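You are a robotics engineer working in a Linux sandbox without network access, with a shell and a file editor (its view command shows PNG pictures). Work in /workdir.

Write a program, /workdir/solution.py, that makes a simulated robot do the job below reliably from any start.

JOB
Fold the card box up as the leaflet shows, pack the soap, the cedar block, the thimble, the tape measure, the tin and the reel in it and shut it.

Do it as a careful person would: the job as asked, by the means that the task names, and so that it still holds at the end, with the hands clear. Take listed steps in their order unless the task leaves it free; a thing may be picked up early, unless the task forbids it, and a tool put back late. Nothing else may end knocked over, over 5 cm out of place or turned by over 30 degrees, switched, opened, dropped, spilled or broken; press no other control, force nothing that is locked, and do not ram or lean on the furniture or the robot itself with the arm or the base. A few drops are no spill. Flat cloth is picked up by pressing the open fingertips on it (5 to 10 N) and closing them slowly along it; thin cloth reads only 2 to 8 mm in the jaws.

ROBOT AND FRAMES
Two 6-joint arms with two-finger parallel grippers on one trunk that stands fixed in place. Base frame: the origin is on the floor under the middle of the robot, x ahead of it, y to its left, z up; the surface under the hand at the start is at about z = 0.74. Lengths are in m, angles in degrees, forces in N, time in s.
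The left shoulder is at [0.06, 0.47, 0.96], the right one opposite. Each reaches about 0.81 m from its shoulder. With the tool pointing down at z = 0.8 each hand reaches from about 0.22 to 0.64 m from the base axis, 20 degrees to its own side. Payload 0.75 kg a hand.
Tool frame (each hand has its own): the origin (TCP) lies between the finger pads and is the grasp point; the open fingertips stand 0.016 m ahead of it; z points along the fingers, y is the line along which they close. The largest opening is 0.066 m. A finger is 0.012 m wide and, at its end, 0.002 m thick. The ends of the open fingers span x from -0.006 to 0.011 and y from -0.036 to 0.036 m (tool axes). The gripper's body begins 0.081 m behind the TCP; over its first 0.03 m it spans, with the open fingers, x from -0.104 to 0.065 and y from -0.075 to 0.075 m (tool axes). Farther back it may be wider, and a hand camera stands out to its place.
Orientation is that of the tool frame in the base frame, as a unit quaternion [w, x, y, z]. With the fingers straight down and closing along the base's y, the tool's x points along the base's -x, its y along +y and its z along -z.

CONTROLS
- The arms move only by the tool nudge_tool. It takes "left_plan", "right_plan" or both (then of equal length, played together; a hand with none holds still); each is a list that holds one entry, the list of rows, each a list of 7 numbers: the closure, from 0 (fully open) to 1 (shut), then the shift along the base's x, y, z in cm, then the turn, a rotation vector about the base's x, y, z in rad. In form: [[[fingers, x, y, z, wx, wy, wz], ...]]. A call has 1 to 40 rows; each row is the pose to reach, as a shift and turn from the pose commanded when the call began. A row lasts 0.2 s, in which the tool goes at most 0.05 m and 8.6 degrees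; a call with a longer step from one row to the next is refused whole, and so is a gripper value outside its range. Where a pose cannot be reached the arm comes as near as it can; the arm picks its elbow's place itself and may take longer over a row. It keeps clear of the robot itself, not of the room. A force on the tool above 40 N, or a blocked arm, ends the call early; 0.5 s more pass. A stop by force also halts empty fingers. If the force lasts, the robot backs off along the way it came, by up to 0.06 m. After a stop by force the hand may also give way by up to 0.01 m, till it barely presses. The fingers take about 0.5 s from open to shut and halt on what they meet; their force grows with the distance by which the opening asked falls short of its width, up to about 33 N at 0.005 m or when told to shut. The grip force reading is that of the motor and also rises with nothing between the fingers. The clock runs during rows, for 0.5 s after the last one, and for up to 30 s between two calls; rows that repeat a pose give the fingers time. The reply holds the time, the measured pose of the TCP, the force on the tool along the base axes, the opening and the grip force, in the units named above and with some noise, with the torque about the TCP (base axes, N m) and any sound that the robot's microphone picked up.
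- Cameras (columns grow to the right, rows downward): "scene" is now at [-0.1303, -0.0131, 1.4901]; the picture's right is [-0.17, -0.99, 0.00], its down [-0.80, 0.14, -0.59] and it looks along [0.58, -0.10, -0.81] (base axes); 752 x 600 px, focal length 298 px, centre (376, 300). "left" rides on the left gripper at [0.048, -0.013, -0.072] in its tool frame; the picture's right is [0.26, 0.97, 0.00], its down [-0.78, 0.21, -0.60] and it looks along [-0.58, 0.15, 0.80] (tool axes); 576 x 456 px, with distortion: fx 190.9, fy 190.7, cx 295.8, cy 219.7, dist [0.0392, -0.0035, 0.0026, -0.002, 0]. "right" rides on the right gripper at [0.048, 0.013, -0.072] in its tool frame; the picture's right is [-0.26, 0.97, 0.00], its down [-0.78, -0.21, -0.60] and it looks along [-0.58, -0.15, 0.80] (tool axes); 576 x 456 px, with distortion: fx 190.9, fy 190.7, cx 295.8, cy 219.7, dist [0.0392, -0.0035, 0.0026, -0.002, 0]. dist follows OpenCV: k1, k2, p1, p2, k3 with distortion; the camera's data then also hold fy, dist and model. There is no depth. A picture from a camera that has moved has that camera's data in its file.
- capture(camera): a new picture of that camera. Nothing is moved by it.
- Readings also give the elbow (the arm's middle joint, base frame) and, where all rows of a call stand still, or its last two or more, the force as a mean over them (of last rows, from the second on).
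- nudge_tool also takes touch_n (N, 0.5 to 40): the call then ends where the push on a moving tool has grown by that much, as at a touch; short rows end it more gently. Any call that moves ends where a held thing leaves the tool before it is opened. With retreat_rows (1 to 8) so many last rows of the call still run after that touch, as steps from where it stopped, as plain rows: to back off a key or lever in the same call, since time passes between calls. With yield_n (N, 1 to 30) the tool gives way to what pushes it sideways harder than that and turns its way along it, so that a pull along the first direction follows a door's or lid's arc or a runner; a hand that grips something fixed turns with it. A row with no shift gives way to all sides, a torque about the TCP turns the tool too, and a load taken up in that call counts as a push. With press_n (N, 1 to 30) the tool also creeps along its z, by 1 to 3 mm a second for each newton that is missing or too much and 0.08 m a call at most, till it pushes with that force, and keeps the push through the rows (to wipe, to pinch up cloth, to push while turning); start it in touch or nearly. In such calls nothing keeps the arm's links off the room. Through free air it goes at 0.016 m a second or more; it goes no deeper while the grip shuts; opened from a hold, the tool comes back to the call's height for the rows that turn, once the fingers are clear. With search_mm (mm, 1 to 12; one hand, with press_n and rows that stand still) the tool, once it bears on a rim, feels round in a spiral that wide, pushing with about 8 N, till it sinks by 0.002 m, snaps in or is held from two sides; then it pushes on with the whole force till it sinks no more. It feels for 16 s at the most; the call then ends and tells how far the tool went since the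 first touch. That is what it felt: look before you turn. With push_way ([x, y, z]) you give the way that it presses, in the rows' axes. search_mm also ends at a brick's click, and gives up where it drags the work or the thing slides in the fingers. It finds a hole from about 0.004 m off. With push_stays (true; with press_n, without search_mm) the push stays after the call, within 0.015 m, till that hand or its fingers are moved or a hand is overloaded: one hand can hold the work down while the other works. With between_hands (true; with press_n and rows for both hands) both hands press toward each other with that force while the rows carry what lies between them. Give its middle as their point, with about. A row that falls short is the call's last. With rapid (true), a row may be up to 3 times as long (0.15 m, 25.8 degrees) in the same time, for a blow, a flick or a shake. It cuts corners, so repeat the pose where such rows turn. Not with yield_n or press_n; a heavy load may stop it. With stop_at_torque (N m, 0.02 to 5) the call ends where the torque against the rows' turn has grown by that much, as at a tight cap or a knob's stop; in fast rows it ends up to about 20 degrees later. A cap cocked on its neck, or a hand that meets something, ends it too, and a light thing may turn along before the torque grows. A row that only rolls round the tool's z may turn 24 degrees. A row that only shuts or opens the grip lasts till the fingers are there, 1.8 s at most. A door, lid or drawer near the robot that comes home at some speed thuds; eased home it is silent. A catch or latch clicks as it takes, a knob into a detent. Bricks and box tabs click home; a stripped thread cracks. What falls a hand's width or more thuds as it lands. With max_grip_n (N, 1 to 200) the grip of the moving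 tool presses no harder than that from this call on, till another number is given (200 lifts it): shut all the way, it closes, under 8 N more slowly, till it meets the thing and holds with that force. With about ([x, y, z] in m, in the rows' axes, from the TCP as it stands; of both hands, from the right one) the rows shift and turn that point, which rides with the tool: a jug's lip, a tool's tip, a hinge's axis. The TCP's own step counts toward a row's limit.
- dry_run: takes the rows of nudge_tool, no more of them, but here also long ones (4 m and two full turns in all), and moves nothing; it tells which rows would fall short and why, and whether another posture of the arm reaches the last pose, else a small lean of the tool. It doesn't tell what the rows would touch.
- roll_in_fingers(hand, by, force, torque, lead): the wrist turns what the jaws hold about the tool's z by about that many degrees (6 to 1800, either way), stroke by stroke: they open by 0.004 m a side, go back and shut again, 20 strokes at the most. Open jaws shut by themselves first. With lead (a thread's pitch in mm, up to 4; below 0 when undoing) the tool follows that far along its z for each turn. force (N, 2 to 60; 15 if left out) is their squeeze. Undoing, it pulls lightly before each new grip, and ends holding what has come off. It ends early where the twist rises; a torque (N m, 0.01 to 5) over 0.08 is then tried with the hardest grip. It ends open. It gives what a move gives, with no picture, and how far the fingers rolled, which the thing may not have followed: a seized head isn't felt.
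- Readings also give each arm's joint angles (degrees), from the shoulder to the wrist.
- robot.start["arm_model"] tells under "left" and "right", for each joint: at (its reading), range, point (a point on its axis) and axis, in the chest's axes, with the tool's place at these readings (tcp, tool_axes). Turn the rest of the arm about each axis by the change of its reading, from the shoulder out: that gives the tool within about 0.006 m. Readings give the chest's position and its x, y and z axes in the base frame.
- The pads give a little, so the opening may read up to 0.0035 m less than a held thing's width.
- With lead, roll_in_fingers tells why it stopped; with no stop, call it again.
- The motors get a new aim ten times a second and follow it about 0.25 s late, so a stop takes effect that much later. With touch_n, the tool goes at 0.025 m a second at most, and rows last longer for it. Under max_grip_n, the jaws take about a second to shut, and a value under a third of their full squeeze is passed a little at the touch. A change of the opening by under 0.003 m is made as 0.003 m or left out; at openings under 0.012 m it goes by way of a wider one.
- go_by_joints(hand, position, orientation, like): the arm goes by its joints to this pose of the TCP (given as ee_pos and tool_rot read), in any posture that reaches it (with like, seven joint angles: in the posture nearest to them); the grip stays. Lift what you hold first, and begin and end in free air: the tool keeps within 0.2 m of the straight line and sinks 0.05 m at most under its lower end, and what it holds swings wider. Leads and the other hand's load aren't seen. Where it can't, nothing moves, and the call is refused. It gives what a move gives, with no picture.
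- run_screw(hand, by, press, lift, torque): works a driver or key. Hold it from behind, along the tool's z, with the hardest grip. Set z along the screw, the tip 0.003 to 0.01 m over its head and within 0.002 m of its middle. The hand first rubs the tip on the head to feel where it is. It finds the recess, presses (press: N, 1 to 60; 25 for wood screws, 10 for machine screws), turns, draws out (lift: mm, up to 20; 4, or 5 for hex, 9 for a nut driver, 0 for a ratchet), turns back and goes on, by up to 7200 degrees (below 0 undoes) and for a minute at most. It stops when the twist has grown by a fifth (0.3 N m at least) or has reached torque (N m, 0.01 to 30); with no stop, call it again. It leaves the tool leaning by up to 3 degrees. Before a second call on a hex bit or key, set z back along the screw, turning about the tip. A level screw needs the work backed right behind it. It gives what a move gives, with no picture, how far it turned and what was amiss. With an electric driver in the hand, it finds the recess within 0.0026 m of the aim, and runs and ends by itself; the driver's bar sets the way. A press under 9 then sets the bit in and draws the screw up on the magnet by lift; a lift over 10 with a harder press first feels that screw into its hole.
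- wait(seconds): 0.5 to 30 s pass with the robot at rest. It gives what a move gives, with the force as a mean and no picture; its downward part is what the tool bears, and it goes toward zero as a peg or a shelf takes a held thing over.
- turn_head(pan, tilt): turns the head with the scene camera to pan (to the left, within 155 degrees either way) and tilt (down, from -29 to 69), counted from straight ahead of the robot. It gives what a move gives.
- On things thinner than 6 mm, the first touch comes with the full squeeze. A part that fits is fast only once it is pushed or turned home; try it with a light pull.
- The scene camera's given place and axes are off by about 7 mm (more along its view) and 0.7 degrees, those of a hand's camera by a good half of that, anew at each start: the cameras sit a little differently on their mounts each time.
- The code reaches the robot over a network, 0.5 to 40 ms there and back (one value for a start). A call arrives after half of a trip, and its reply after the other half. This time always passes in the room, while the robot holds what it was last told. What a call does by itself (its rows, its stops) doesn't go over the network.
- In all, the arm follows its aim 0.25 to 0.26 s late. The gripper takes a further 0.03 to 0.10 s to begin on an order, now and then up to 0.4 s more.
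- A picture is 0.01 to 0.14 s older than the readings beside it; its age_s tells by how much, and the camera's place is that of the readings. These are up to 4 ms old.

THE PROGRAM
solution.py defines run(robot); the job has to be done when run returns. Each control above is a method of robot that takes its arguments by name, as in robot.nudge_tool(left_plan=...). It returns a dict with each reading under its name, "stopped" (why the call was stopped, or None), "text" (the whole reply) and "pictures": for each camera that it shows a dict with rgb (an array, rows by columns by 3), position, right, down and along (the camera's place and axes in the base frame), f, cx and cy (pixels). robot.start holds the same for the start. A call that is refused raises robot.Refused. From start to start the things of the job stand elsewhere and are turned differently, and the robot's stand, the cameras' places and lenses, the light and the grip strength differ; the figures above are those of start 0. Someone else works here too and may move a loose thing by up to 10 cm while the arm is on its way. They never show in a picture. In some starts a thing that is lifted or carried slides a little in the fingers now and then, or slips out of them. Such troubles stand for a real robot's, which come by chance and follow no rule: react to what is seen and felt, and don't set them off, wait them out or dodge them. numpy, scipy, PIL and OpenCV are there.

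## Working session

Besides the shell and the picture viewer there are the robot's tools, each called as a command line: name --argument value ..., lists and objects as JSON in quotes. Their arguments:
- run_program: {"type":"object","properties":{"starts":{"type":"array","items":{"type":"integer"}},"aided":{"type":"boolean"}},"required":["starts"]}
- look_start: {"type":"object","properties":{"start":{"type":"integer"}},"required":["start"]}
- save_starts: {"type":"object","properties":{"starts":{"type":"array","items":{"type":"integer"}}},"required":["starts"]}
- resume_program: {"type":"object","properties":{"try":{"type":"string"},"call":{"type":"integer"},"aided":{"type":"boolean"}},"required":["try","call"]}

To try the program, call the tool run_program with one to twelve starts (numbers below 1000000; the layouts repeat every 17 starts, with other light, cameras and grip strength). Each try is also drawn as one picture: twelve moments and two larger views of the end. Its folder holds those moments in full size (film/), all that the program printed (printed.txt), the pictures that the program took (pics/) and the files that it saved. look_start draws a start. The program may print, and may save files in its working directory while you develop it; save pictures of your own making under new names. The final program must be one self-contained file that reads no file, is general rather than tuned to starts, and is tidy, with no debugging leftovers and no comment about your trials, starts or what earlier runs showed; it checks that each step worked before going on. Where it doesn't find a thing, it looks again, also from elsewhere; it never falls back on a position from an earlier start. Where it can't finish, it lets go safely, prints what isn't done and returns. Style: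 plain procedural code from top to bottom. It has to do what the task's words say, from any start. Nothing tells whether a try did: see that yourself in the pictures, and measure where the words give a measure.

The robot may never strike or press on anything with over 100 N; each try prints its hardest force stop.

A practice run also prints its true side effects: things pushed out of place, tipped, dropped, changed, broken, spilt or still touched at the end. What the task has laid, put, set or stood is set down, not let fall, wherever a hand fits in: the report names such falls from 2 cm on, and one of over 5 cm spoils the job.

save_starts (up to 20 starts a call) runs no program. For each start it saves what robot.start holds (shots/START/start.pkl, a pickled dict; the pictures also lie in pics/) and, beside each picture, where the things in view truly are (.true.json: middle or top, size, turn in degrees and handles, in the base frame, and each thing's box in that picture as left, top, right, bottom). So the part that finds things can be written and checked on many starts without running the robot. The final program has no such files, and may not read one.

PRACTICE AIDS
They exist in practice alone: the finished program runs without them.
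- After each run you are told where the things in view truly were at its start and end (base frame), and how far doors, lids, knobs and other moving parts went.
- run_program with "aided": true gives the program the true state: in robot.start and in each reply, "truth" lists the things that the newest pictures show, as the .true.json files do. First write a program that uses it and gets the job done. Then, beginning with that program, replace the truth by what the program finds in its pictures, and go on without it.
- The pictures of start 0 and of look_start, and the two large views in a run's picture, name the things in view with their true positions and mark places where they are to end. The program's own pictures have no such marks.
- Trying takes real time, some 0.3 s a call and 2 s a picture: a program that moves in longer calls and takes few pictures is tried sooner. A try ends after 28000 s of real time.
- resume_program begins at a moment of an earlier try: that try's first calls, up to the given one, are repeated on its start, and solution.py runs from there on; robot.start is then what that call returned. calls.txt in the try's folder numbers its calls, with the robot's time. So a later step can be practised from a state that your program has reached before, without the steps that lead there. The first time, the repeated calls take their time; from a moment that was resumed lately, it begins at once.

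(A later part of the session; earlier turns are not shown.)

```bash
cd /workdir; cat src/1_arms.py src/2_sight.py
```

```text
"""Folds the card box as its leaflet shows, packs the six things and shuts the lid.

Box frame: origin in the middle of the floor, x toward the robot ("near"), y toward
the lid, z up.  The "front" hand works at the front wall, the "lid" hand at the lid.
"""
import re

import cv2
import numpy as np
from scipy.ndimage import gaussian_filter1d
from scipy.spatial.transform import Rotation

S = {}  # everything the program has learnt so far
X, Y, UP = np.eye(3)
NONE = np.zeros(3)
TABLE = 0.74
SIDE = {'left': 1, 'right': -1}
OTHER = {'left': 'right', 'right': 'left'}
OPEN = 0.066
TIP = np.array([0.003, 0, 0.016])
BODY = np.array([[x, y, z] for x in (-.104, .065) for y in (-.075, .075) for z in (-.097, -.127)])
LIMITS = np.radians([[-175, 175], [-104, 70], [2, 178], [-175, 175], [-105, 126], [-175, 175]])
FRICTION = np.radians([.30, .62, .47, .19, .14, .26])
STIFFNESS = np.array([80, 290, 245, 28, 70, 15.])


# ---------------------------------------------------------------- geometry

def unit(v):
    return np.asarray(v, float) / np.linalg.norm(v, axis=-1, keepdims=True)


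def cs(degrees):
    return np.cos(np.radians(degrees)), np.sin(np.radians(degrees))


def wrap(angle):
    return (angle + np.pi) % (2 * np.pi) - np.pi


def rot(vector):
    return cv2.Rodrigues(np.asarray(vector, float))[0]


def rotvec(matrix):
    return Rotation.from_matrix(matrix).as_rotvec()


def frame(z, x):
    """Tool axes with the fingers along z and the camera's side toward x."""
    z = unit(z)
    x = unit(x - z * np.dot(x, z))
    return np.column_stack([x, np.cross(z, x), z])


def chain(hand, q):
    """TCP, tool axes, joint places and joint axes of an arm at the joint angles q."""
    s = SIDE[hand]
    waist = rot(-s * q[0] * UP)
    fore = waist @ rot((q[1] + q[2]) * Y)
    rolled = fore @ rot(-s * q[3] * UP)
    tool = rolled @ rot(q[4] * Y) @ rot(-s * q[5] * UP)
    shoulder = np.array([.06, .47 * s, .96])
    elbow = shoulder + waist @ rot(q[1] * Y) @ [.05955, 0, .3]
    wrist = elbow + .3 * fore[:, 2]
    places = np.array([shoulder, shoulder, elbow, wrist, wrist, wrist])
    axes = np.array([-s * UP, waist[:, 1], waist[:, 1], -s * fore[:, 2], rolled[:, 1], -s * tool[:, 2]])
    return wrist + .1998 * tool[:, 2], tool, places, axes


def inverse(hand, tip, tool, near):
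    """Joint angles that put the fingertips at tip, with the wrist posture of near."""
    s = SIDE[hand]
    wrist = tip - tool @ TIP - .1998 * tool[:, 2] - [.06, .47 * s, .96]
    upper, lean, span = np.hypot(.05955, .3), np.arctan2(.05955, .3), np.linalg.norm(wrist)
    if not .1 < span < upper + .3:
        return None
    q0 = -s * np.arctan2(wrist[1], wrist[0])
    q1 = np.arccos(wrist[2] / span) - np.arccos((upper**2 + span**2 - .09) / (2 * upper * span)) - lean
    q2 = np.arccos((span**2 - upper**2 - .09) / (.6 * upper)) + lean
    m = (rot(-s * q0 * UP) @ rot((q1 + q2) * Y)).T @ tool
    q = np.array([q0, q1, q2, -s * np.arctan2(m[1, 2], m[0, 2]), np.arccos(np.clip(m[2, 2], -1, 1)),
                  -s * np.arctan2(m[2, 1], -m[2, 0])])
    if abs(wrap(q[3] - near[3])) > np.pi / 2:
        q[3:] = wrap(q[3] + np.pi), -q[4], wrap(q[5] + np.pi)
    return q


# ---------------------------------------------------------------- arms
# A pose is (fingertip, tool axes, closure, push); None keeps a value.  The soft joints
# are commanded beyond the pose by their sag, their friction and the wanted push.

def call(name, **arguments):
    try:
        reply = getattr(S['robot'], name)(**arguments)
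    except S['robot'].Refused as refusal:
        raise RuntimeError(f'{name} refused: {refusal}')
    if 'left_ee_pos' in reply:
        S['reply'] = reply
    S['clicks'] += sum(line.count('click') for line in reply['text'].split('\n') if line.startswith('heard'))
    return reply


def reading(hand):
    w, x, y, z = S['reply'][hand + '_tool_rot']
    return np.array(S['reply'][hand + '_ee_pos']), Rotation.from_quat([x, y, z, w]).as_matrix()


def joints(hand):
    coarse = np.radians(np.delete(S['reply'][hand + '_joint angles'], 2))
    tcp, tool = reading(hand)
    fine = inverse(hand, tcp + tool @ TIP, tool, coarse)
    return coarse if fine is None or np.abs(fine - coarse).max() > .01 else fine


def here(hand):
    tcp, tool = chain(hand, joints(hand) + S['state'][hand])[:2]
    return tcp + tool @ TIP, tool


def width(hand):
    return S['reply'][hand + '_grip_width']


def closure(opening):
    return float(np.clip(1 - opening / OPEN, 0, 1))


def solve(hand, tip, tool, near):
    q = inverse(hand, tip, tool, near)
    if q is None:
        raise RuntimeError(f'the {hand} hand cannot reach {np.round(tip, 3)}')
    return q - S['state'][hand]


def command(hand, q, push):
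    tcp, tool, places, axes = chain(hand, q)
    wrist_load = axes @ np.cross(UP, tool[:, 2])
    upper, fore = np.sin(q[1] + .196), np.sin(q[1] + q[2])
    sag = np.radians([0, .88 * upper + .62 * fore, .6 * fore, 0, 0, 0] + wrist_load * [0, .17, .1, .48, .28, 0])
    load = np.cross(axes, tcp + tool @ TIP - places) @ push / STIFFNESS
    aim = q - sag + load + FRICTION * S['way'][hand] + S['trim'][hand]
    if np.any(aim < LIMITS[:, 0] + .02) or np.any(aim > LIMITS[:, 1] - .02):
        raise RuntimeError(f'a joint of the {hand} arm is at its end')
    return aim


def drive(hand, aim):
    tcp, tool = chain(hand, aim)[:2]
    x, y, z, w = Rotation.from_matrix(tool).as_quat().tolist()
    reply = call('go_by_joints', hand=hand, position=tcp.tolist(), orientation=[w, x, y, z],
                 like=np.degrees(np.insert(aim, 2, 0)).tolist())
    S['sent'][hand] = aim
    return reply


def jump(hand, tip, tool, near=np.zeros(6)):
    """Goes through free air by the joints."""
    q = solve(hand, tip, tool, near)
    S['way'][hand], S['trim'][hand] = np.zeros(6), np.zeros(6)
    reply = drive(hand, command(hand, q, NONE))
    if reply['stopped']:
        resume(hand)
        raise RuntimeError(reply['stopped'])
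    S['q'][hand], S['aim'][hand] = q, (tip, tool, S['aim'][hand][2], NONE)


def resume(hand):
    """Takes the place where the hand has come to rest as its aim."""
    S['q'][hand], S['way'][hand], S['trim'][hand] = joints(hand), np.zeros(6), np.zeros(6)
    S['aim'][hand] = *here(hand), S['aim'][hand][2], NONE
    S['sent'][hand] = joints(hand)
    drive(hand, command(hand, S['q'][hand], NONE))


def play(rows, loaded=False, **options):
    """Plays rows of (joint command, closure); with loaded, losing the held thing is an error."""
    done = 0
    while done < len(next(iter(rows.values()))):
        plans = {}
        for hand in rows:
            tcp, tool = chain(hand, S['sent'][hand])[:2]
            plan = []
            for aim, grip in rows[hand][done:done + 40]:
                place, axes = chain(hand, aim)[:2]
                plan.append([float(grip), *(100 * (place - tcp)).tolist(), *rotvec(axes @ tool.T).tolist()])
            plans[hand + '_plan'], S['sent'][hand] = [plan], aim
        reply = call('nudge_tool', **plans, **options)
        stop = reply['stopped'] or ''
        if 'left the tool' in stop and not loaded:
            done += int(re.search(r'row (\d+)', stop).group(1))
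            for hand in rows:
                drive(hand, rows[hand][done - 1][0])
        elif stop or 'out of reach' in reply['text']:
            for hand in rows:
                resume(hand)
            raise RuntimeError(stop or 'a hand fell short of its way')
        else:
            done += 40


def move(paths, step=.02, turn=6, hold=0, **options):
    """Moves one or both hands through their lists of poses, by step and turn a row at most."""
    rows = {hand: [] for hand in paths}
    aims, q = dict(S['aim']), dict(S['q'])
    for i in range(max(map(len, paths.values()))):
        goals, count = {}, 1
        for hand, path in paths.items():
            pose = (*path[min(i, len(path) - 1)], None, None, None)
            old = aims[hand]
            new = goals[hand] = tuple(a if b is None else b for a, b in zip(old, pose))
            count = max(count, np.linalg.norm(new[0] - old[0]) / step, np.linalg.norm(new[3] - old[3]) / 4,
                        np.degrees(np.linalg.norm(rotvec(new[1] @ old[1].T))) / turn)
        for hand, new in goals.items():
            old = aims[hand]
            twist = rotvec(new[1] @ old[1].T)
            for t in np.linspace(0, 1, int(count - 1e-6) + 2)[1:]:
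                tip, grip, push = (old[k] + t * (new[k] - old[k]) for k in (0, 2, 3))
                last, q[hand] = q[hand], solve(hand, tip, rot(t * twist) @ old[1], q[hand])
                S['way'][hand] = np.clip(S['way'][hand] + (q[hand] - last) / .002, -1, 1)
                rows[hand].append((command(hand, q[hand], push), grip))
            aims[hand] = new
    S['aim'], S['q'] = aims, q
    play({hand: path + path[-1:] * hold for hand, path in rows.items()}, **options)


def go(hand, tip=None, tool=None, grip=None, push=None, **options):
    move({hand: [(tip, tool, grip, push)]}, **options)


def settle(hand, within=.0015):
    """Works off what the joints' friction has left between the hand and its aim."""
    for _ in range(4):
        if np.linalg.norm(here(hand)[0] - S['aim'][hand][0]) < within:
            break
        error = S['q'][hand] - joints(hand)
        off = np.abs(error) > np.radians([.08, .08, .1, .3, .25, .6])
        back = off & (error * S['way'][hand] < np.abs(error) / 2)
        S['way'][hand] = np.where(back, np.sign(error), S['way'][hand])
        S['trim'][hand] = np.clip(S['trim'][hand] + error * (off & ~back), -FRICTION, FRICTION)
        play({hand: [(command(hand, S['q'][hand], S['aim'][hand][3]), S['aim'][hand][2])]})
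    S['trim'][hand] = S['trim'][hand] / 2


# ---------------------------------------------------------------- the box's shape

CARD = .003
# panel: its parent, a point of its crease, the way in which it leaves the crease when flat
CREASES = {'front': ('floor', (0, -.0815), (0, -1)), 'top': ('front', (0, -.1295), (0, -1)),
           'inner': ('top', (0, -.1365), (0, -1)), 'back': ('floor', (0, .0815), (0, 1)),
           'lid': ('back', (0, .1297), (0, 1)), 'flap': ('lid', (0, .2828), (0, 1))}
SHAPES = {name: [(-a, y0), (a, y0), (b, y1), (-b, y1)] for name, (a, y0, b, y1) in {
    'floor': (.0965, -.0815, .0965, .0815), 'front': (.0965, -.0815, .0965, -.1295),
    'top': (.0965, -.1295, .0935, -.1365), 'inner': (.0935, -.1365, .090, -.1845),
    'back': (.0965, .0815, .0965, .1297), 'lid': (.0917, .1297, .0917, .2828),
    'flap': (.086, .2828, .075, .322)}.items()}
ENDS = {'near': 1, 'far': -1}
for end, sign in ENDS.items():
    for part, parent, point, way, corners in (
            ('side', 'floor', (.0965, 0), (sign, 0), [(.0965, -.0785), (.145, -.0785), (.145, .0785), (.0965, .0785)]),
            ('front ear', end + ' side', (.12, -.0785), (0, -1),
             [(.0995, -.0785), (.0995, -.1365), (.130, -.1365), (.1415, -.120), (.143, -.0785)]),
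            ('back ear', end + ' side', (.12, .0785), (0, 1),
             [(.0995, .0785), (.0995, .1325), (.131, .1325), (.142, .116), (.143, .0785)]),
            ('wing', 'lid', (.0917, .2), (sign, 0),
             [(.0917, .133), (.118, .153), (.1317, .178), (.1317, .258), (.0917, .275)])):
        CREASES[f'{end} {part}'] = parent, (sign * point[0], point[1]), way
        SHAPES[f'{end} {part}'] = [(sign * x, y) for x, y in corners]
CORNERS = np.array([[(x, y, CARD / 2, 1) for x, y in (shape + shape[-1:])[:5]] for shape in SHAPES.values()])
SPACING = .006


def rim_points():
    """Points along all panel edges: panel number, flat place and outward direction."""
    found = []
    for number, corners in enumerate(CORNERS):
        for a, b in zip(corners, np.roll(corners, -1, 0)):
            count = int(np.linalg.norm(b - a) / SPACING)
            for t in (np.arange(count) + .5) / max(count, 1):
                out = unit([a[1] - b[1], b[0] - a[0], 0, 0])
                found.append((number, a + t * (b - a), out * np.sign(out @ (a - corners.mean(0)))))
    return [np.array(column) for column in zip(*found)]


def crease_twist(point, way):
    twist = np.zeros((4, 4))
    twist[2, :2], twist[:2, 2] = way, np.negative(way)
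    twist[:3, 3] = -twist[:3, :3] @ [*point, CARD / 2]
    return twist


RIM_PANEL, RIM_POINT, RIM_OUT = rim_points()
TWISTS = {name: crease_twist(point, way) for name, (_, point, way) in CREASES.items()}


def box_frame(pose):
    """pose: x, y toward the front hand's side, and turn in degrees."""
    (c, s), m = cs(pose[2]), SIDE[S['front']]
    return np.array([[-c, s, 0, pose[0]], [-m * s, -m * c, 0, m * pose[1]], [0, 0, 1, TABLE], [0, 0, 0, 1]])


def hinge(name, angle):
    c, s = cs(angle)
    return np.eye(4) + s * TWISTS[name] + (1 - c) * TWISTS[name] @ TWISTS[name]


def placements(state):
    """For each panel the matrix from flat coordinates to the base frame."""
    placed = {'floor': box_frame(state['pose'])}
    for name, (parent, _, _) in CREASES.items():
        placed[name] = placed[parent] @ hinge(name, state[name])
    return np.array([placed[name] for name in SHAPES])


def panel(name, angles):
    """Axes and origin of a panel's flat coordinates in the box frame, with some angles changed."""
    matrix = np.eye(4)
    while name != 'floor':
        matrix = hinge(name, angles.get(name, S['state'][name])) @ matrix
        name = CREASES[name][0]
    return matrix[:3, :3], matrix[:3, 3]


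# ---------------------------------------------------------------- pictures

CARD_TINT = np.array([.305, -.155])  # log red/green and log blue/green, beyond the table's


def table_tint(tints):
    """The camera's colour cast, from the pair of peaks that table and card make."""
    counts, reds, blues = np.histogram2d(*tints.reshape(-1, 2).T, 100, [[-.5, .5], [-.7, .3]])
    counts = cv2.GaussianBlur(counts, (0, 0), 1.5)
    pairs = counts * np.sqrt(np.roll(counts, -np.round(100 * CARD_TINT).astype(int), (0, 1)))
    i, j = np.unravel_index(pairs.argmax(), pairs.shape)
    return np.array([reds[i], blues[j]]) + .005


def take(name):
    """A picture in three channels: log brightness, warmth (table 0, card 1), greyness (table 0, grey 1)."""
    picture = call('capture', camera=name)['pictures'][name]
    red, green, blue = cv2.split(np.log(cv2.GaussianBlur(picture['rgb'].astype(np.float32), (0, 0), .8) + 4))
    tints = np.dstack([red - green, blue - green])
    if name not in S['tint']:
        S['tint'][name] = table_tint(tints[green > 4])
    mix = np.column_stack([CARD_TINT / (CARD_TINT @ CARD_TINT), [2.4, 4.7]])
    image = np.dstack([(red + green) / 2, (tints - S['tint'][name]) @ mix]).astype(np.float32)
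    axes = Rotation.from_matrix(np.column_stack([picture[k] for k in ('right', 'down', 'along')])).as_matrix()
    view = {'name': name, 'image': image, 'place': np.array(picture['position']), 'axes': axes,
            'focal': np.array([picture['f'], picture.get('fy', picture['f'])]),
            'centre': np.array([picture['cx'], picture['cy']]) - .5, 'dist': picture.get('dist', np.zeros(5))}
    if name in SIDE:
        tcp, tool = reading(name)
        view.update(joints=joints(name), place=tool.T @ (view['place'] - tcp), axes=tool.T @ axes)
    return view


def shifted(place, axes, error):
    return place + error[:3], rot(error[3:]) @ axes


def camera(view, state):
    name = view['name']
    place, axes = shifted(view['place'], view['axes'], state[name + ' mount'])
    if name not in SIDE:
        return place, axes
    tcp, tool = chain(name, view['joints'] + state[name])[:2]
    return tcp + tool @ place, tool @ axes


def project(view, points, place, axes):
    seen = (points - place) @ axes
    depth = np.maximum(seen[..., 2], .002)
    x, y = seen[..., 0] / depth, seen[..., 1] / depth
    k1, k2, p1, p2, _ = view['dist']
    r2 = np.minimum(x * x + y * y, 5)
    gain = 1 + k1 * r2 + k2 * r2 * r2
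    bent = [x * gain + 2 * p1 * x * y + p2 * (r2 + 2 * x * x), y * gain + 2 * p2 * x * y + p1 * (r2 + 2 * y * y)]
    return np.stack(bent, -1) * view['focal'] + view['centre']


def sample(image, pixels):
    """The image at these pixels; outside the picture it reads dark grey."""
    values = cv2.remap(image, pixels.reshape(len(pixels), -1, 2).astype(np.float32), None, cv2.INTER_LINEAR,
                       borderValue=(3, 0, 1))
    return values.reshape(pixels.shape[:-1] + image.shape[2:])


def is_card(values):
    return values[..., 1] > .6


def is_table(values):
    return (np.abs(values[..., 1]) < .4) & (np.abs(values[..., 2]) < .45)


def cast(placed, origin, rays):
    """The first panel that each ray meets (-1 for none) and the multiple of the ray at which it does."""
    corners = np.einsum('pij,pkj->kpi', placed[:, :3], CORNERS) - origin
    normals = np.cross(corners[1] - corners[0], corners[2] - corners[1])
    offsets = (normals * corners[0]).sum(1)[:, None]
    fences = np.cross(corners, np.roll(corners, -1, 0)) * np.sign(offsets)
    inside = (fences.astype(np.float32) @ rays.T.astype(np.float32)).min(0) >= -1e-9
    depths = np.where(inside, np.abs(offsets / (normals @ rays.T + 1e-15)), np.inf)
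    return np.where(inside.any(0), depths.argmin(0), -1), depths.min(0)


def normals_in_picture(view, points, along, outward, eye):
    """Pixels of edge points, the edges' outward normals there, and pixels to a metre along them."""
    pixels = project(view, points, *eye)
    tangent = project(view, points + 1e-4 * along, *eye) - pixels + 1e-9
    normal = unit(tangent[:, ::-1] * [1, -1])
    normal *= np.sign(((project(view, points + 1e-4 * outward, *eye) - pixels) * normal).sum(1, keepdims=True))
    return pixels, normal, 1e4 * np.linalg.norm(tangent, axis=1)


def visible_edges(view, state):
    """The rim points at which the picture should show an edge; free ones have no card behind them."""
    placed, eye = placements(state), camera(view, state)
    matrices = placed[RIM_PANEL, :3]
    points, outward = np.einsum('nij,nj->ni', matrices, RIM_POINT), np.einsum('nij,nj->ni', matrices, RIM_OUT)
    face, rays = matrices[:, :, 2], points - eye[0]
    distance, along = np.linalg.norm(rays, axis=1), np.cross(outward, face)
    lift = -CARD / 2 * np.sign((face * rays).sum(1) * (outward * rays).sum(1))[:, None]
    beyond = unit(np.cross(along, rays))
    beyond *= (np.sign((beyond * outward).sum(1)) * (.002 + 2 * distance / view['focal'][0]))[:, None]
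    unhidden = cast(placed, eye[0], rays - .002 * outward)[1] > 1 - .004 / distance
    behind, depth = cast(placed, eye[0], rays + beyond)
    bent = np.abs((placed[behind, :3, 2] * face).sum(1)) < .9
    pixels, normal, scale = normals_in_picture(view, points + lift * face, along, outward, eye)
    shown = np.all((pixels > 4) & (pixels < np.array(view['image'].shape[1::-1]) - 5), 1)
    keep = shown & unhidden & (depth > 1 - .012 / distance) & (bent | (depth > 1 + .02 / distance)) & (distance > .05)
    edges = {'panel': RIM_PANEL, 'flat': RIM_POINT + lift * [0, 0, 1, 0], 'pixel': pixels, 'normal': normal,
             'length': scale * SPACING, 'free': behind < 0, 'distance': distance}
    return {key: value[keep] for key, value in edges.items()}


def profiles(image, pixels, normals, reach):
    offsets = np.arange(-reach, reach + .1, .5)
    return offsets, sample(image, pixels[:, None] + offsets[:, None] * normals[:, None])


def edge_strength(view, edges, reach):
    """Along each edge's normal, how much the picture looks like that edge (0 to 1)."""
    offsets, values = profiles(view['image'], edges['pixel'], edges['normal'], reach + 3)
    slope = gaussian_filter1d(values, 1.6, axis=1, order=1)[:, 6:-6]
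    inner, outer = values[:, :-12], values[:, 12:]
    backdrop = is_table(outer) | ((outer[..., 0] > 4.8) & ~is_card(outer))
    free = np.clip(-slope[..., 1] / .1, 0, None) * (is_card(inner) & backdrop)
    folded = np.abs(slope[..., 0]) / .05 * (is_card(inner) & is_card(outer))
    strength = np.where(edges['free'][:, None], np.maximum(free, .4 * folded), folded)
    return offsets[6:-6], strength / (1 + strength)


def peak(offsets, strength):
    """Offset of the best response in each row, nearer ones preferred, and that response."""
    rows = np.arange(len(strength))
    best = np.clip((strength * (1 - .3 * np.abs(offsets) / offsets[-1])).argmax(1), 1, len(offsets) - 2)
    a, b, c = (strength[rows, best + k] for k in (-1, 0, 1))
    return offsets[best] + np.clip(.25 * (c - a) / np.maximum(2 * b - a - c, 1e-4), -.5, .5), b


def fit(misses, start, slack, softness):
    """Robust least squares for a vector that is expected within slack of zero."""
    x, base = start, misses(start)
    slopes = np.column_stack([(misses(start + .01 * d) - base) / .01 for d in np.diag(slack)])
    for _ in range(8):
        weight = .2 / (1 + ((base + slopes @ ((x - start) / slack)) / softness)**2)
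        target = slopes @ (start / slack) - base
        x = slack * np.linalg.solve(slopes.T @ (weight[:, None] * slopes) + np.eye(len(x)), slopes.T @ (weight * target))
    return x


def refine(views, slack, reaches=(6, 4, 3)):
    """Moves the parts of the state named in slack till the box's edges lie on those in the pictures."""
    prior = dict(S['state'])
    slacks = [np.atleast_1d(v) for v in slack.values()] + [np.repeat([.0006, .003], 3)] * len(views)
    splits = np.cumsum([len(v) for v in slacks])[:-1]

    def unpack(x):
        parts = np.split(x, splits)
        changed = {key: prior[key] + part.reshape(np.shape(prior[key])) for key, part in zip(slack, parts)}
        return {**prior, **changed}, parts[len(slack):]

    def misses(x):
        state, wobbles = unpack(x)
        placed, result = placements(state), [np.zeros(0)]
        for view, wobble, (number, flat, target, normal) in zip(views, wobbles, matches):
            points = np.einsum('nij,nj->ni', placed[number, :3], flat)
            result.append(((project(view, points, *shifted(*camera(view, state), wobble)) - target) * normal).sum(1))
        return np.concatenate(result)

    x = np.zeros(sum(map(len, slacks)))
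    for reach in reaches:
        matches = []
        for view in views:
            edges = visible_edges(view, S['state'])
            if len(edges['free']):
                offset, strength = peak(*edge_strength(view, edges, reach))
                good = (strength > .3) & (edges['free'] | (reach < 8))
                target = edges['pixel'] + offset[:, None] * edges['normal']
                trust = np.where(edges['free'], 1, .5) / np.hypot(.6, .0007 * view['focal'][0] / edges['distance'])
                edges = edges['panel'][good], edges['flat'][good], target[good], (edges['normal'] * trust[:, None])[good]
            else:
                edges = edges['panel'], edges['flat'], edges['pixel'], edges['normal']
            matches.append(edges)
        x = fit(misses, x, np.concatenate(slacks), max(1, reach / 4))
        S['state'] = unpack(x)[0]


def landmarks(view):
    """Rays to points around the box, with +1 where the picture shows card before the table and -1 for table."""
    eye = camera(view, S['state'])
    step = 3 if view['name'] == 'scene' else 5
    pixels = np.mgrid[2:view['image'].shape[1]:step, 2:view['image'].shape[0]:step].reshape(2, -1).T
    lens = np.vstack([np.column_stack([np.diag(view['focal']), view['centre']]), UP])
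    flat = cv2.undistortPoints(pixels[:, None].astype(float), lens, np.array(view['dist'], float))[:, 0]
    rays = np.column_stack([flat, np.ones(len(flat))]) @ eye[1].T
    ground = eye[0] + rays * ((TABLE - eye[0][2]) / np.minimum(rays[:, 2], -1e-3))[:, None]
    values = view['image'][pixels[:, 1], pixels[:, 0]]
    votes = (is_card(values) & (ground[:, 0] > S['edge'] + .01)).astype(float) - is_table(values)
    keep = (votes != 0) & (ground[:, 0] < .75) & (np.abs(ground[:, 1]) < .45)
    return eye[0], rays[keep], votes[keep] * step**2


def agreement(views, state):
    """How well the box in this state explains the pictures, in pixels of matched edge."""
    total = 0
    for view in views:
        if 'marks' not in view:
            view['marks'] = landmarks(view)
        origin, rays, votes = view['marks']
        total += votes[cast(placements(state), origin, rays)[0] >= 0].sum() / 8
        edges = visible_edges(view, state)
        if len(edges['free']):
            total += ((edge_strength(view, edges, 1.5)[1].max(1) - .25) * edges['length']).sum()
    return total


def search(views, key, candidates):
    scores = [agreement(views, {**S['state'], key: value}) for value in candidates]
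    S['state'][key] = candidates[int(np.argmax(scores))]


def search_pose(views, sizes):
    """Shifts and turns the box, in steps of these sizes, as long as it explains the pictures better."""
    for size in sizes:
        for _ in range(6):
            pose = S['state']['pose']
            steps = np.diag([size, size, 250 * size])
            search(views, 'pose', [pose, *(pose + steps), *(pose - steps)])
            if S['state']['pose'] is pose:
                break


def matched(views):
    """The share of the box's outline before the table that lies where the state puts it."""
    hits = total = 0
    for view in views:
        edges = visible_edges(view, S['state'])
        if len(edges['free']):
            values = profiles(view['image'], edges['pixel'], edges['normal'], 2.5)[1]
            inner, outer = values[:, 0], values[:, -1]
            ground = edges['free'] & (is_table(inner) | is_table(outer))
            hits, total = hits + (ground & is_card(inner)).sum(), total + ground.sum()
    return hits / max(total, 20)


def finger_mount(views):
    """How a hand's camera really sits, from the edges of the open fingers in its pictures."""
    view, light = views[0], np.mean([np.exp(v['image'][..., 0] - 4) for v in views], 0)
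    lines = []
    for s in (1, -1):
        heel, toe = np.array([-.0015, s * OPEN / 2, .016]), np.array([.0082, s * OPEN / 2, .016])
        inner, outer = np.array([-.353, s * .0964, -1]), np.array([.2085, s * .42, -1])
        for a, b, count in ((heel + .0015 * X, toe - .0015 * X, 8), (heel + .002 * inner, heel + .05 * inner, 20),
                            (toe + s * .0025 * Y + .002 * outer, toe + s * .0025 * Y + .03 * outer, 14)):
            lines += [(p, unit(b - a), unit(p - [.003, s * .037, 0])) for p in np.linspace(a, b, count)]
    points, along, outward = map(np.array, zip(*lines))
    error = np.zeros(6)
    for reach in (30, 20, 12, 8, 5, 3, 3):
        pixels, normals, _ = normals_in_picture(view, points, along, outward, shifted(view['place'], view['axes'], error))
        offsets, values = profiles(light, pixels, normals, reach)
        offset, strength = peak(offsets, gaussian_filter1d(values, 1.6, axis=1, order=1))
        targets, trust = pixels + offset[:, None] * normals, 3 * normals * (strength > .02)[:, None]
        error = fit(lambda e: ((project(view, points, *shifted(view['place'], view['axes'], e)) - targets) * trust).sum(1),
                    error, np.repeat([.004, .005], 3), reach)
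    return error
```

```bash
cd /workdir; cat src/3_table.py src/4_about.py src/5_things.py src/8_main.py
```

```text
# ---------------------------------------------------------------- the table and what stands on it

# length, width, height, whether round, and the test for its colours
THINGS = {
    'soap': (.058, .036, .020, False, lambda light, warm, grey, odd: (warm > .9) & (grey < -1.5)),
    'reel': (.030, .030, .024, True,
             lambda light, warm, grey, odd: odd & (warm < 1.45) & (grey < .3) & ((warm > .5) | (grey < -.7))),
    'tin': (.042, .042, .019, True, lambda light, warm, grey, odd: (warm < -.5) | ((light > .3) & (warm < .6) & (grey > .4))),
    'cedar block': (.056, .030, .018, False, lambda light, warm, grey, odd: (warm > 1.45) & (grey > -.1) & (grey < 1.1)),
    'tape measure': (.046, .046, .017, True, lambda light, warm, grey, odd: (warm > 1.6) & (grey > 1.3)),
    'thimble': (.019, .019, .023, True, lambda light, warm, grey, odd: odd)}
SCENE_SLACK = [.015, .01, .02, .012, .012, .012]


def top_view(view, x_range, y_range, height, step):
    """The picture as seen from above at this height: the grid's points and the image on it."""
    x, y = np.meshgrid(np.arange(*x_range, step), np.arange(*y_range, step), indexing='ij')
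    points = np.dstack([x, y, np.full_like(x, TABLE + height)])
    return points, sample(view['image'], project(view, points, *camera(view, S['state'])))


def disc(radius):
    return cv2.getStructuringElement(cv2.MORPH_ELLIPSE, (2 * int(radius) + 1,) * 2)


def largest(mask):
    count, labels, stats, _ = cv2.connectedComponentsWithStats(mask.astype(np.uint8))
    if count < 2:
        raise RuntimeError('nothing of the expected colour is in the picture')
    return labels == 1 + stats[1:, cv2.CC_STAT_AREA].argmax()


def survey(view):
    """Finds the table's edges and the leaflet; returns the points of the table that card covers."""
    points, image = top_view(view, (.18, .85), (-.75, .75), 0, .003)
    table = cv2.morphologyEx(is_table(image).astype(np.uint8), cv2.MORPH_OPEN, disc(2)) > 0
    x, y = points[:, 0, 0], points[0, :, 1]
    S['edge'] = x[table[:, np.abs(y) < .45].mean(1) > .2].min()
    across = y[table[(x > S['edge']) & (x < S['edge'] + .3)].mean(0) > .3]
    S['ends'] = across.min(), across.max()
    white = (image[..., 0] > np.median(image[table, 0]) + .4) & (image[..., 2] > .4) & (np.abs(points[..., 1]) < .4)
    leaflet = points[largest(cv2.morphologyEx(white.astype(np.uint8), cv2.MORPH_CLOSE, disc(1)))]
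    S['leaflet'] = leaflet[:, 0].min()
    S['leaflet outline'] = cv2.convexHull(leaflet[:, :2].astype(np.float32))[:, 0]
    card = is_card(image) & (points[..., 0] > S['edge'] + .01) & (np.abs(points[..., 1]) < .4)
    return points[largest(cv2.morphologyEx(card.astype(np.uint8), cv2.MORPH_OPEN, disc(2)))][:, :2]


def find_blank(view):
    """Finds the flat blank, and by the side on which its lid lies gives each hand its part."""
    covered = survey(view)
    axis = np.linalg.eigh(np.cov(covered.T))[1][:, 1]
    found, unfitted = [], S['state']
    for hand, m in SIDE.items():
        S['front'] = hand
        lid_way = axis * -np.sign(m * axis[1])
        middle = covered.mean(0) - .06 * lid_way
        S['state'] = {**unfitted, 'pose': np.array([middle[0], m * middle[1], np.degrees(np.arcsin(lid_way[0]))])}
        refine([view], {'pose': [.03, .03, 8], 'scene mount': SCENE_SLACK}, (12, 8, 5, 3))
        found.append((agreement([view], S['state']), hand, S['state']))
    _, S['front'], S['state'] = max(found, key=lambda f: f[0])
    S['lid'] = OTHER[S['front']]
    return matched([view]) > .8


def outside_of(outline, points):
    """How far each point lies outside a convex outline (counter-clockwise)."""
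    sides = unit(np.roll(outline, -1, 0) - outline)
    normals = np.column_stack([sides[:, 1], -sides[:, 0]])
    return (points[..., :2] @ normals.T - (normals * outline).sum(1)).max(-1)


def locate(name, view, near=None):
    """Where the picture shows a thing, near a place or anywhere on the table: (x, y, turn) or None."""
    length, breadth, height, _, colours = THINGS[name]
    step = .002 if view['name'] == 'scene' else .001
    window = ((.18, .85), (-.75, .75)) if near is None else near[:2, None] + [-.15, .15]
    points, image = top_view(view, *window, height / 2, step)
    origin = camera(view, S['state'])[0]
    levels = np.clip(image * [40, 30, 30] + [0, 100, 128], 0, 255).astype(np.uint8)
    usual = (cv2.medianBlur(levels, 2 * int(.026 / step) + 1) - np.array([0, 100, 128])) / [40, 30, 30]
    odd = (np.abs(image - usual) > [.13, .3, .35]).any(-1)
    mask = colours(image[..., 0] - np.median(image[..., 0][is_table(image)]), image[..., 1], image[..., 2], odd)
    rays = points[::2, ::2] - origin
    box = (cast(placements(S['state']), origin, rays.reshape(-1, 3))[0] >= 0).reshape(rays.shape[:2])
    box = cv2.dilate(cv2.resize(box.astype(np.uint8), mask.shape[::-1], interpolation=0), disc(.004 / step))
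    ground = origin + (points - origin) * (TABLE - origin[2]) / (TABLE + height / 2 - origin[2])
    mask &= ((points[..., 0] > S['edge']) & (points[..., 1] > S['ends'][0]) & (points[..., 1] < S['ends'][1])
             & (outside_of(S['leaflet outline'], ground) > .004) & (box == 0))
    core, inner, ring = (disc(r / step) for r in (.55 * breadth, .5 * length + .009, .5 * length + .018))
    ring -= np.pad(inner, (len(ring) - len(inner)) // 2)
    clutter = 1.3 * mask + (.5 if name == 'thimble' else .25) * (2 - is_table(usual) - is_table(image))
    score = (cv2.filter2D(mask.astype(np.float32), -1, core / core.sum())
             - cv2.filter2D(clutter.astype(np.float32), -1, ring / ring.sum()))
    middle = points[np.unravel_index(score.argmax(), score.shape)]
    if score.max() < .2:
        return None
    distance = np.linalg.norm(points - middle, axis=-1)
    labels = cv2.connectedComponents((mask & (distance < .6 * length + .014)).astype(np.uint8))[1]
    blob = np.isin(labels, labels[mask & (distance < .55 * breadth)])
    moments = cv2.moments(cv2.convexHull(points[blob][:, :2].astype(np.float32)))
    slant = height * (middle - origin)[:2] / (origin[2] - middle[2])
    if not .3 < moments['m00'] / (breadth * (length + np.linalg.norm(slant))) < 1.7:
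        return None
    spread = np.array([[moments['mu20'], moments['mu11']], [moments['mu11'], moments['mu02']]]) / moments['m00']
    long_way = np.linalg.eigh(spread - np.outer(slant, slant) / 12)[1][:, 1]
    return np.array([moments['m10'] / moments['m00'], moments['m01'] / moments['m00'],
                     np.degrees(np.arctan2(long_way[1], long_way[0]))])


# ---------------------------------------------------------------- getting about

def clear_height():
    """How high over the table the fingertips travel, given how tall the box is."""
    if 'pose' not in S['state']:
        return .17
    return max(.13, np.einsum('pj,pkj->pk', placements(S['state'])[:, 2], CORNERS).max() - TABLE + .08)


def way_up(hand, pose, straight):
    """Two poses over this one: straight up, and at travelling height drawn toward the shoulder."""
    tip, tool = pose[:2]
    more = max(0, TABLE + clear_height() - tip[2] - straight)
    inward = unit([.06 - tip[0], .47 * SIDE[hand] - tip[1], 0])
    return [(tip + straight * UP, tool), (tip + (straight + more) * UP + .3 * more * inward, tool)]


def posture(hand, poses):
    """Joint angles from which the arm can go through these poses clear of the furniture, or None."""
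    for twist in (0, np.pi):
        path = [np.array([0, 0, 0, twist, 0, 0])]
        for tip, tool, *_ in poses:
            q = inverse(hand, tip, tool, path[-1])
            x, y, z = (tip + BODY @ tool.T).T
            if (q is None or np.any(q < LIMITS[:, 0] + .09) or np.any(q > LIMITS[:, 1] - .08) or abs(q[4]) < .25
                    or (len(path) > 1 and (np.abs(q - path[-1]).max() > 2 or q[4] * path[-1][4] < 0))
                    or z.min() < TABLE + .004 or np.any((x < .195) & (z < .85))
                    or np.any((x > S['leaflet'] + .2 * (z - TABLE) - .005) & (np.abs(y) < .25))):
                break
            path.append(q)
        else:
            return path[1]
    return None


def choose(hand, options, poses, straight=.05):
    """The poses of the first option that the arm can reach from above."""
    for option in options:
        path = poses(option)
        near = posture(hand, way_up(hand, path[0], straight)[::-1] + path)
        if near is not None:
            S['approach'] = near, straight
            return path
    raise RuntimeError(f'the {hand} hand finds no way to reach its work')


def leave(hand, straight=.05):
    """Lets go of any push and lifts the hand to travelling height."""
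    tip = S['aim'][hand][0]
    if tip[2] < TABLE + clear_height() - .005:
        straight = min(straight, TABLE + clear_height() - tip[2])
        move({hand: [(tip + .005 * UP, None, None, NONE)] + way_up(hand, S['aim'][hand], straight)}, step=.03)


def arrive(hand, pose, gap=0):
    """Comes from above to the first pose of the path last chosen, stopping gap short of it."""
    near, straight = S['approach']
    low, high = way_up(hand, pose, straight)
    leave(hand)
    jump(hand, *high, near)
    move({hand: [(*high, pose[2]), low, (pose[0] + gap * UP,)]}, step=.03)
    settle(hand)


def stand_back(hand):
    """Takes the hand out of the scene camera's view of the table."""
    tip = here(hand)[0]
    if tip[2] < 1.03 or abs(tip[1]) < .45:
        leave(hand)
        jump(hand, np.array([.33, .5 * SIDE[hand], 1.06]), frame(-UP, -X))


def overview():
    for hand in SIDE:
        stand_back(hand)
    return take('scene')


def calibrate():
    """Finds the blank, and from views of it how the cameras and the joint readings are off."""
    for hand in SIDE:
        resume(hand)
    for pan, tilt in ((0, 50), (8, 56), (-8, 44)):
        call('turn_head', pan=pan, tilt=tilt)
        views = [overview()]
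        if find_blank(views[0]):
            break
    else:
        raise RuntimeError('the blank was not found')
    for hand, s in SIDE.items():
        for tip, fingers, side in (((.36, .16, .90), (.2, -.5, -1), (-1, 0, 0)), ((.40, .07, .87), (0, -.5, -1), (0, 1, 0)),
                                   ((.42, .10, .88), (0, -.8, -1), (1, 1.2, 0)), ((.40, .14, .85), (0, -1.2, -1), (0, 1, 0)),
                                   ((.33, .02, .88), (.6, -.4, -1), (-1, 0, 0))):
            jump(hand, np.multiply(tip, [1, s, 1]), frame(np.multiply(fingers, [1, s, 1]), np.multiply(side, [1, s, 1])))
            views.append(take(hand))
        S['state'][hand + ' mount'] = finger_mount(views[-5:])
        stand_back(hand)
    arm = np.radians([1, 1, 1, 3, 3, 3])
    for reaches in ((35, 25, 15, 10, 6, 4, 3), (50, 35, 20, 12, 6, 4, 3)):
        refine(views, {'pose': [.02, .02, 3], 'left': arm, 'right': arm, 'scene mount': SCENE_SLACK}, reaches)
        if min(matched([view]) for view in views) > .5:
            survey(views[0])
            return
    raise RuntimeError('the cameras do not agree on the blank')


# ---------------------------------------------------------------- moving the things

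def at(*point):
    """A point of the box frame in the base frame."""
    return box_frame(S['state']['pose'])[:3] @ [*point, 1]


def toward(vector):
    """A direction of the box frame in the base frame."""
    return box_frame(S['state']['pose'])[:3, :3] @ vector


def spot_things(view):
    """Notes where the scene picture shows the things that are not packed yet."""
    for name in THINGS:
        spot = None if name in S['packed'] else locate(name, view)
        if spot is not None:
            S['spots'][name] = spot
        else:
            S['spots'].pop(name, None)


def seek(name):
    """Finds a thing with the scene camera, or else with the hands' cameras."""
    spot_things(overview())
    for hand, s in SIDE.items():
        for x, y in ((.40, .36), (.52, .36), (.48, .12), (.27, .30)):
            if name not in S['spots']:
                leave(hand)
                jump(hand, np.array([x, s * y, TABLE + clear_height() + .03]), frame(np.array([.3, -s * .2, -1]), -X))
                spot = locate(name, take(hand), np.array([x + .07, s * y]))
                if spot is not None:
                    S['spots'][name] = spot
        stand_back(hand)
    if name not in S['spots']:
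        raise RuntimeError(f'the {name} was not found')


def room(name, point):
    """How far a point of the table is from the other things."""
    return min([np.linalg.norm(spot[:2] - point[:2]) - .55 * THINGS[other][0]
                for other, spot in S['spots'].items() if other != name], default=1)


def grasps(name, spot):
    """Ways to take a thing, the best first: tool axes, the width taken and the jaws' direction in degrees."""
    length, breadth, _, is_round, _ = THINGS[name]
    ways = [(breadth, a) for a in (90, 60, 120, 30, 150, 0)] if is_round else [(breadth, spot[2] + 90), (length, spot[2])]
    found = []
    for span, angle in ways:
        jaws = np.array([*cs(angle), 0])
        gap = min(room(name, spot + s * jaws * min(OPEN, span + .026) / 2) for s in (1, -1))
        for tilt in (0, 10, -10, 20, -20, 30, -30, 38, -38, 45, -45):
            fingers = np.cross(jaws, UP) * cs(tilt)[1] - UP * cs(tilt)[0]
            cost = abs(tilt) + 50 * (span > breadth) + 6000 * max(0, .018 - gap)
            found += [(cost, frame(fingers, s * np.cross(jaws, fingers)), span, angle) for s in (1, -1)]
    return [way[1:] for way in sorted(found, key=lambda way: way[0])]


def parking_places(name, hand):
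    """Free places beside the working area, the nearest first."""
    ends = S['ends'][0] + .045, S['ends'][1] - .045
    places = [np.array([x, y, TABLE]) for x in np.arange(max(.29, S['edge'] + .05), .63, .015)
              for y in SIDE[hand] * np.array([.40, .425, .45, .48]) if ends[0] < y < ends[1]]
    return sorted((p for p in places if room(name, p) > .055), key=lambda p: np.linalg.norm(p[:2] - S['spots'][name][:2]))


def carrying_path(name, spot, tool, place, turn, height):
    """Poses from over the thing down to it, across at this height and down to its place."""
    low = (.004 if name == 'tape measure' else .006) * UP + .005 * abs(tool[2, 0]) * UP + .004 * tool[:, 2] * [1, 1, 0]
    start, end = np.array([*spot[:2], TABLE]) + low, place + rot(turn * UP) @ low
    across = [(start + t * (end - start) + height * UP, rot(t * turn * UP) @ tool) for t in np.linspace(0, 1, 7)]
    return [(start - .07 * tool[:, 2], tool), (start, tool)] + across + [(end, across[-1][1])]


def plan_carry(name, hand, places, line, height):
    """A grasp and a path to one of the places, where the thing lies along line (degrees), or None."""
    spot = S['spots'][name]
    for tool, span, angle in grasps(name, spot):
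        if posture(hand, carrying_path(name, spot, tool, np.array([*spot[:2], TABLE]), 0, .03)[:3]) is None:
            continue
        lengthwise = span > THINGS[name][1]
        turn = wrap(2 * np.radians(line + 90 * (not lengthwise) - angle)) / 2
        turns = [turn, turn - np.pi * np.sign(turn)]
        if all(place[2] == TABLE for place in places):
            turns += [0, .6, -.6, 1.2, -1.2]
        elif lengthwise:
            continue
        for turn in turns:
            for place in places:
                path = carrying_path(name, spot, tool, place, turn, height)
                near = posture(hand, way_up(hand, path[0], .02)[::-1] + path)
                if near is not None:
                    S['approach'] = near, .02
                    return path, span
    return None


def carry(name, hand, planner):
    """Takes a thing where the hand's camera last saw it and sets it down as the planner says."""
    plan = planner()
    for _ in range(4):
        if plan is None:
            return False
        expected, grip = S['spots'][name], closure(plan[1] + .026)
        arrive(hand, (*plan[0][0], grip))
        spot = locate(name, take(hand), expected)
        if spot is None:
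            raise RuntimeError(f'the {name} is not where it was seen')
        S['spots'][name] = spot
        plan = planner()
        if plan and np.linalg.norm(spot[:2] - expected[:2]) < .02 and np.trace(plan[0][0][1].T @ S['aim'][hand][1]) > 2.8:
            break
    else:
        raise RuntimeError(f'the {name} is not seen twice at one place')
    path, span = plan
    move({hand: [path[0], (path[1][0] - .02 * path[1][1][:, 2],)]}, step=.015)
    settle(hand)
    go(hand, path[1][0], step=.008)
    go(hand, grip=1., hold=2, max_grip_n=10)
    if not -.007 < width(hand) - span < .008:
        raise RuntimeError(f'the {name} is not in the fingers')
    S['holding'] = hand
    move({hand: path[2:-1] + [(path[-1][0] + .02 * UP,)]}, loaded=True)
    settle(hand)
    if width(hand) < span - .008:
        raise RuntimeError(f'the {name} has slipped out')
    go(hand, path[-1][0], push=-1.5 * UP, step=.004, hold=1)
    go(hand, grip=closure(width(hand) + .011), push=NONE, hold=2)
    S['holding'] = None
    S['spots'][name] = np.array([*path[-1][0][:2], 0])
    leave(hand, .06)
    return True


def nearest_hand(name):
    return 'left' if S['spots'][name][1] > 0 else 'right'


def set_aside(name):
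    if name not in S['spots']:
        seek(name)
    hand = nearest_hand(name)
    if not carry(name, hand, lambda: plan_carry(name, hand, parking_places(name, hand)[:30:2], 0, .04)):
        raise RuntimeError(f'the {name} is out of reach')


def clear_table():
    """Sets aside what stands where the box is to be folded."""
    for _ in range(3):
        spot_things(overview())
        for name in THINGS:
            if name not in S['spots']:
                seek(name)
        in_the_way = [name for name, spot in S['spots'].items() if abs(spot[1]) < .365]
        if not in_the_way:
            return True
        for name in in_the_way:
            set_aside(name)
    return False


# ---------------------------------------------------------------- the job

def begin(robot):
    S.clear()
    S.update(robot=robot, reply=robot.start, clicks=0, tint={}, sent={}, q={}, way={}, trim={}, spots={}, packed=[],
             holding=None, aim={hand: (None, None, 0., NONE) for hand in SIDE},
             state={**{name: 0. for name in CREASES},
                    **{key: np.zeros(6) for key in ('left', 'right', 'left mount', 'right mount', 'scene mount')}})
```

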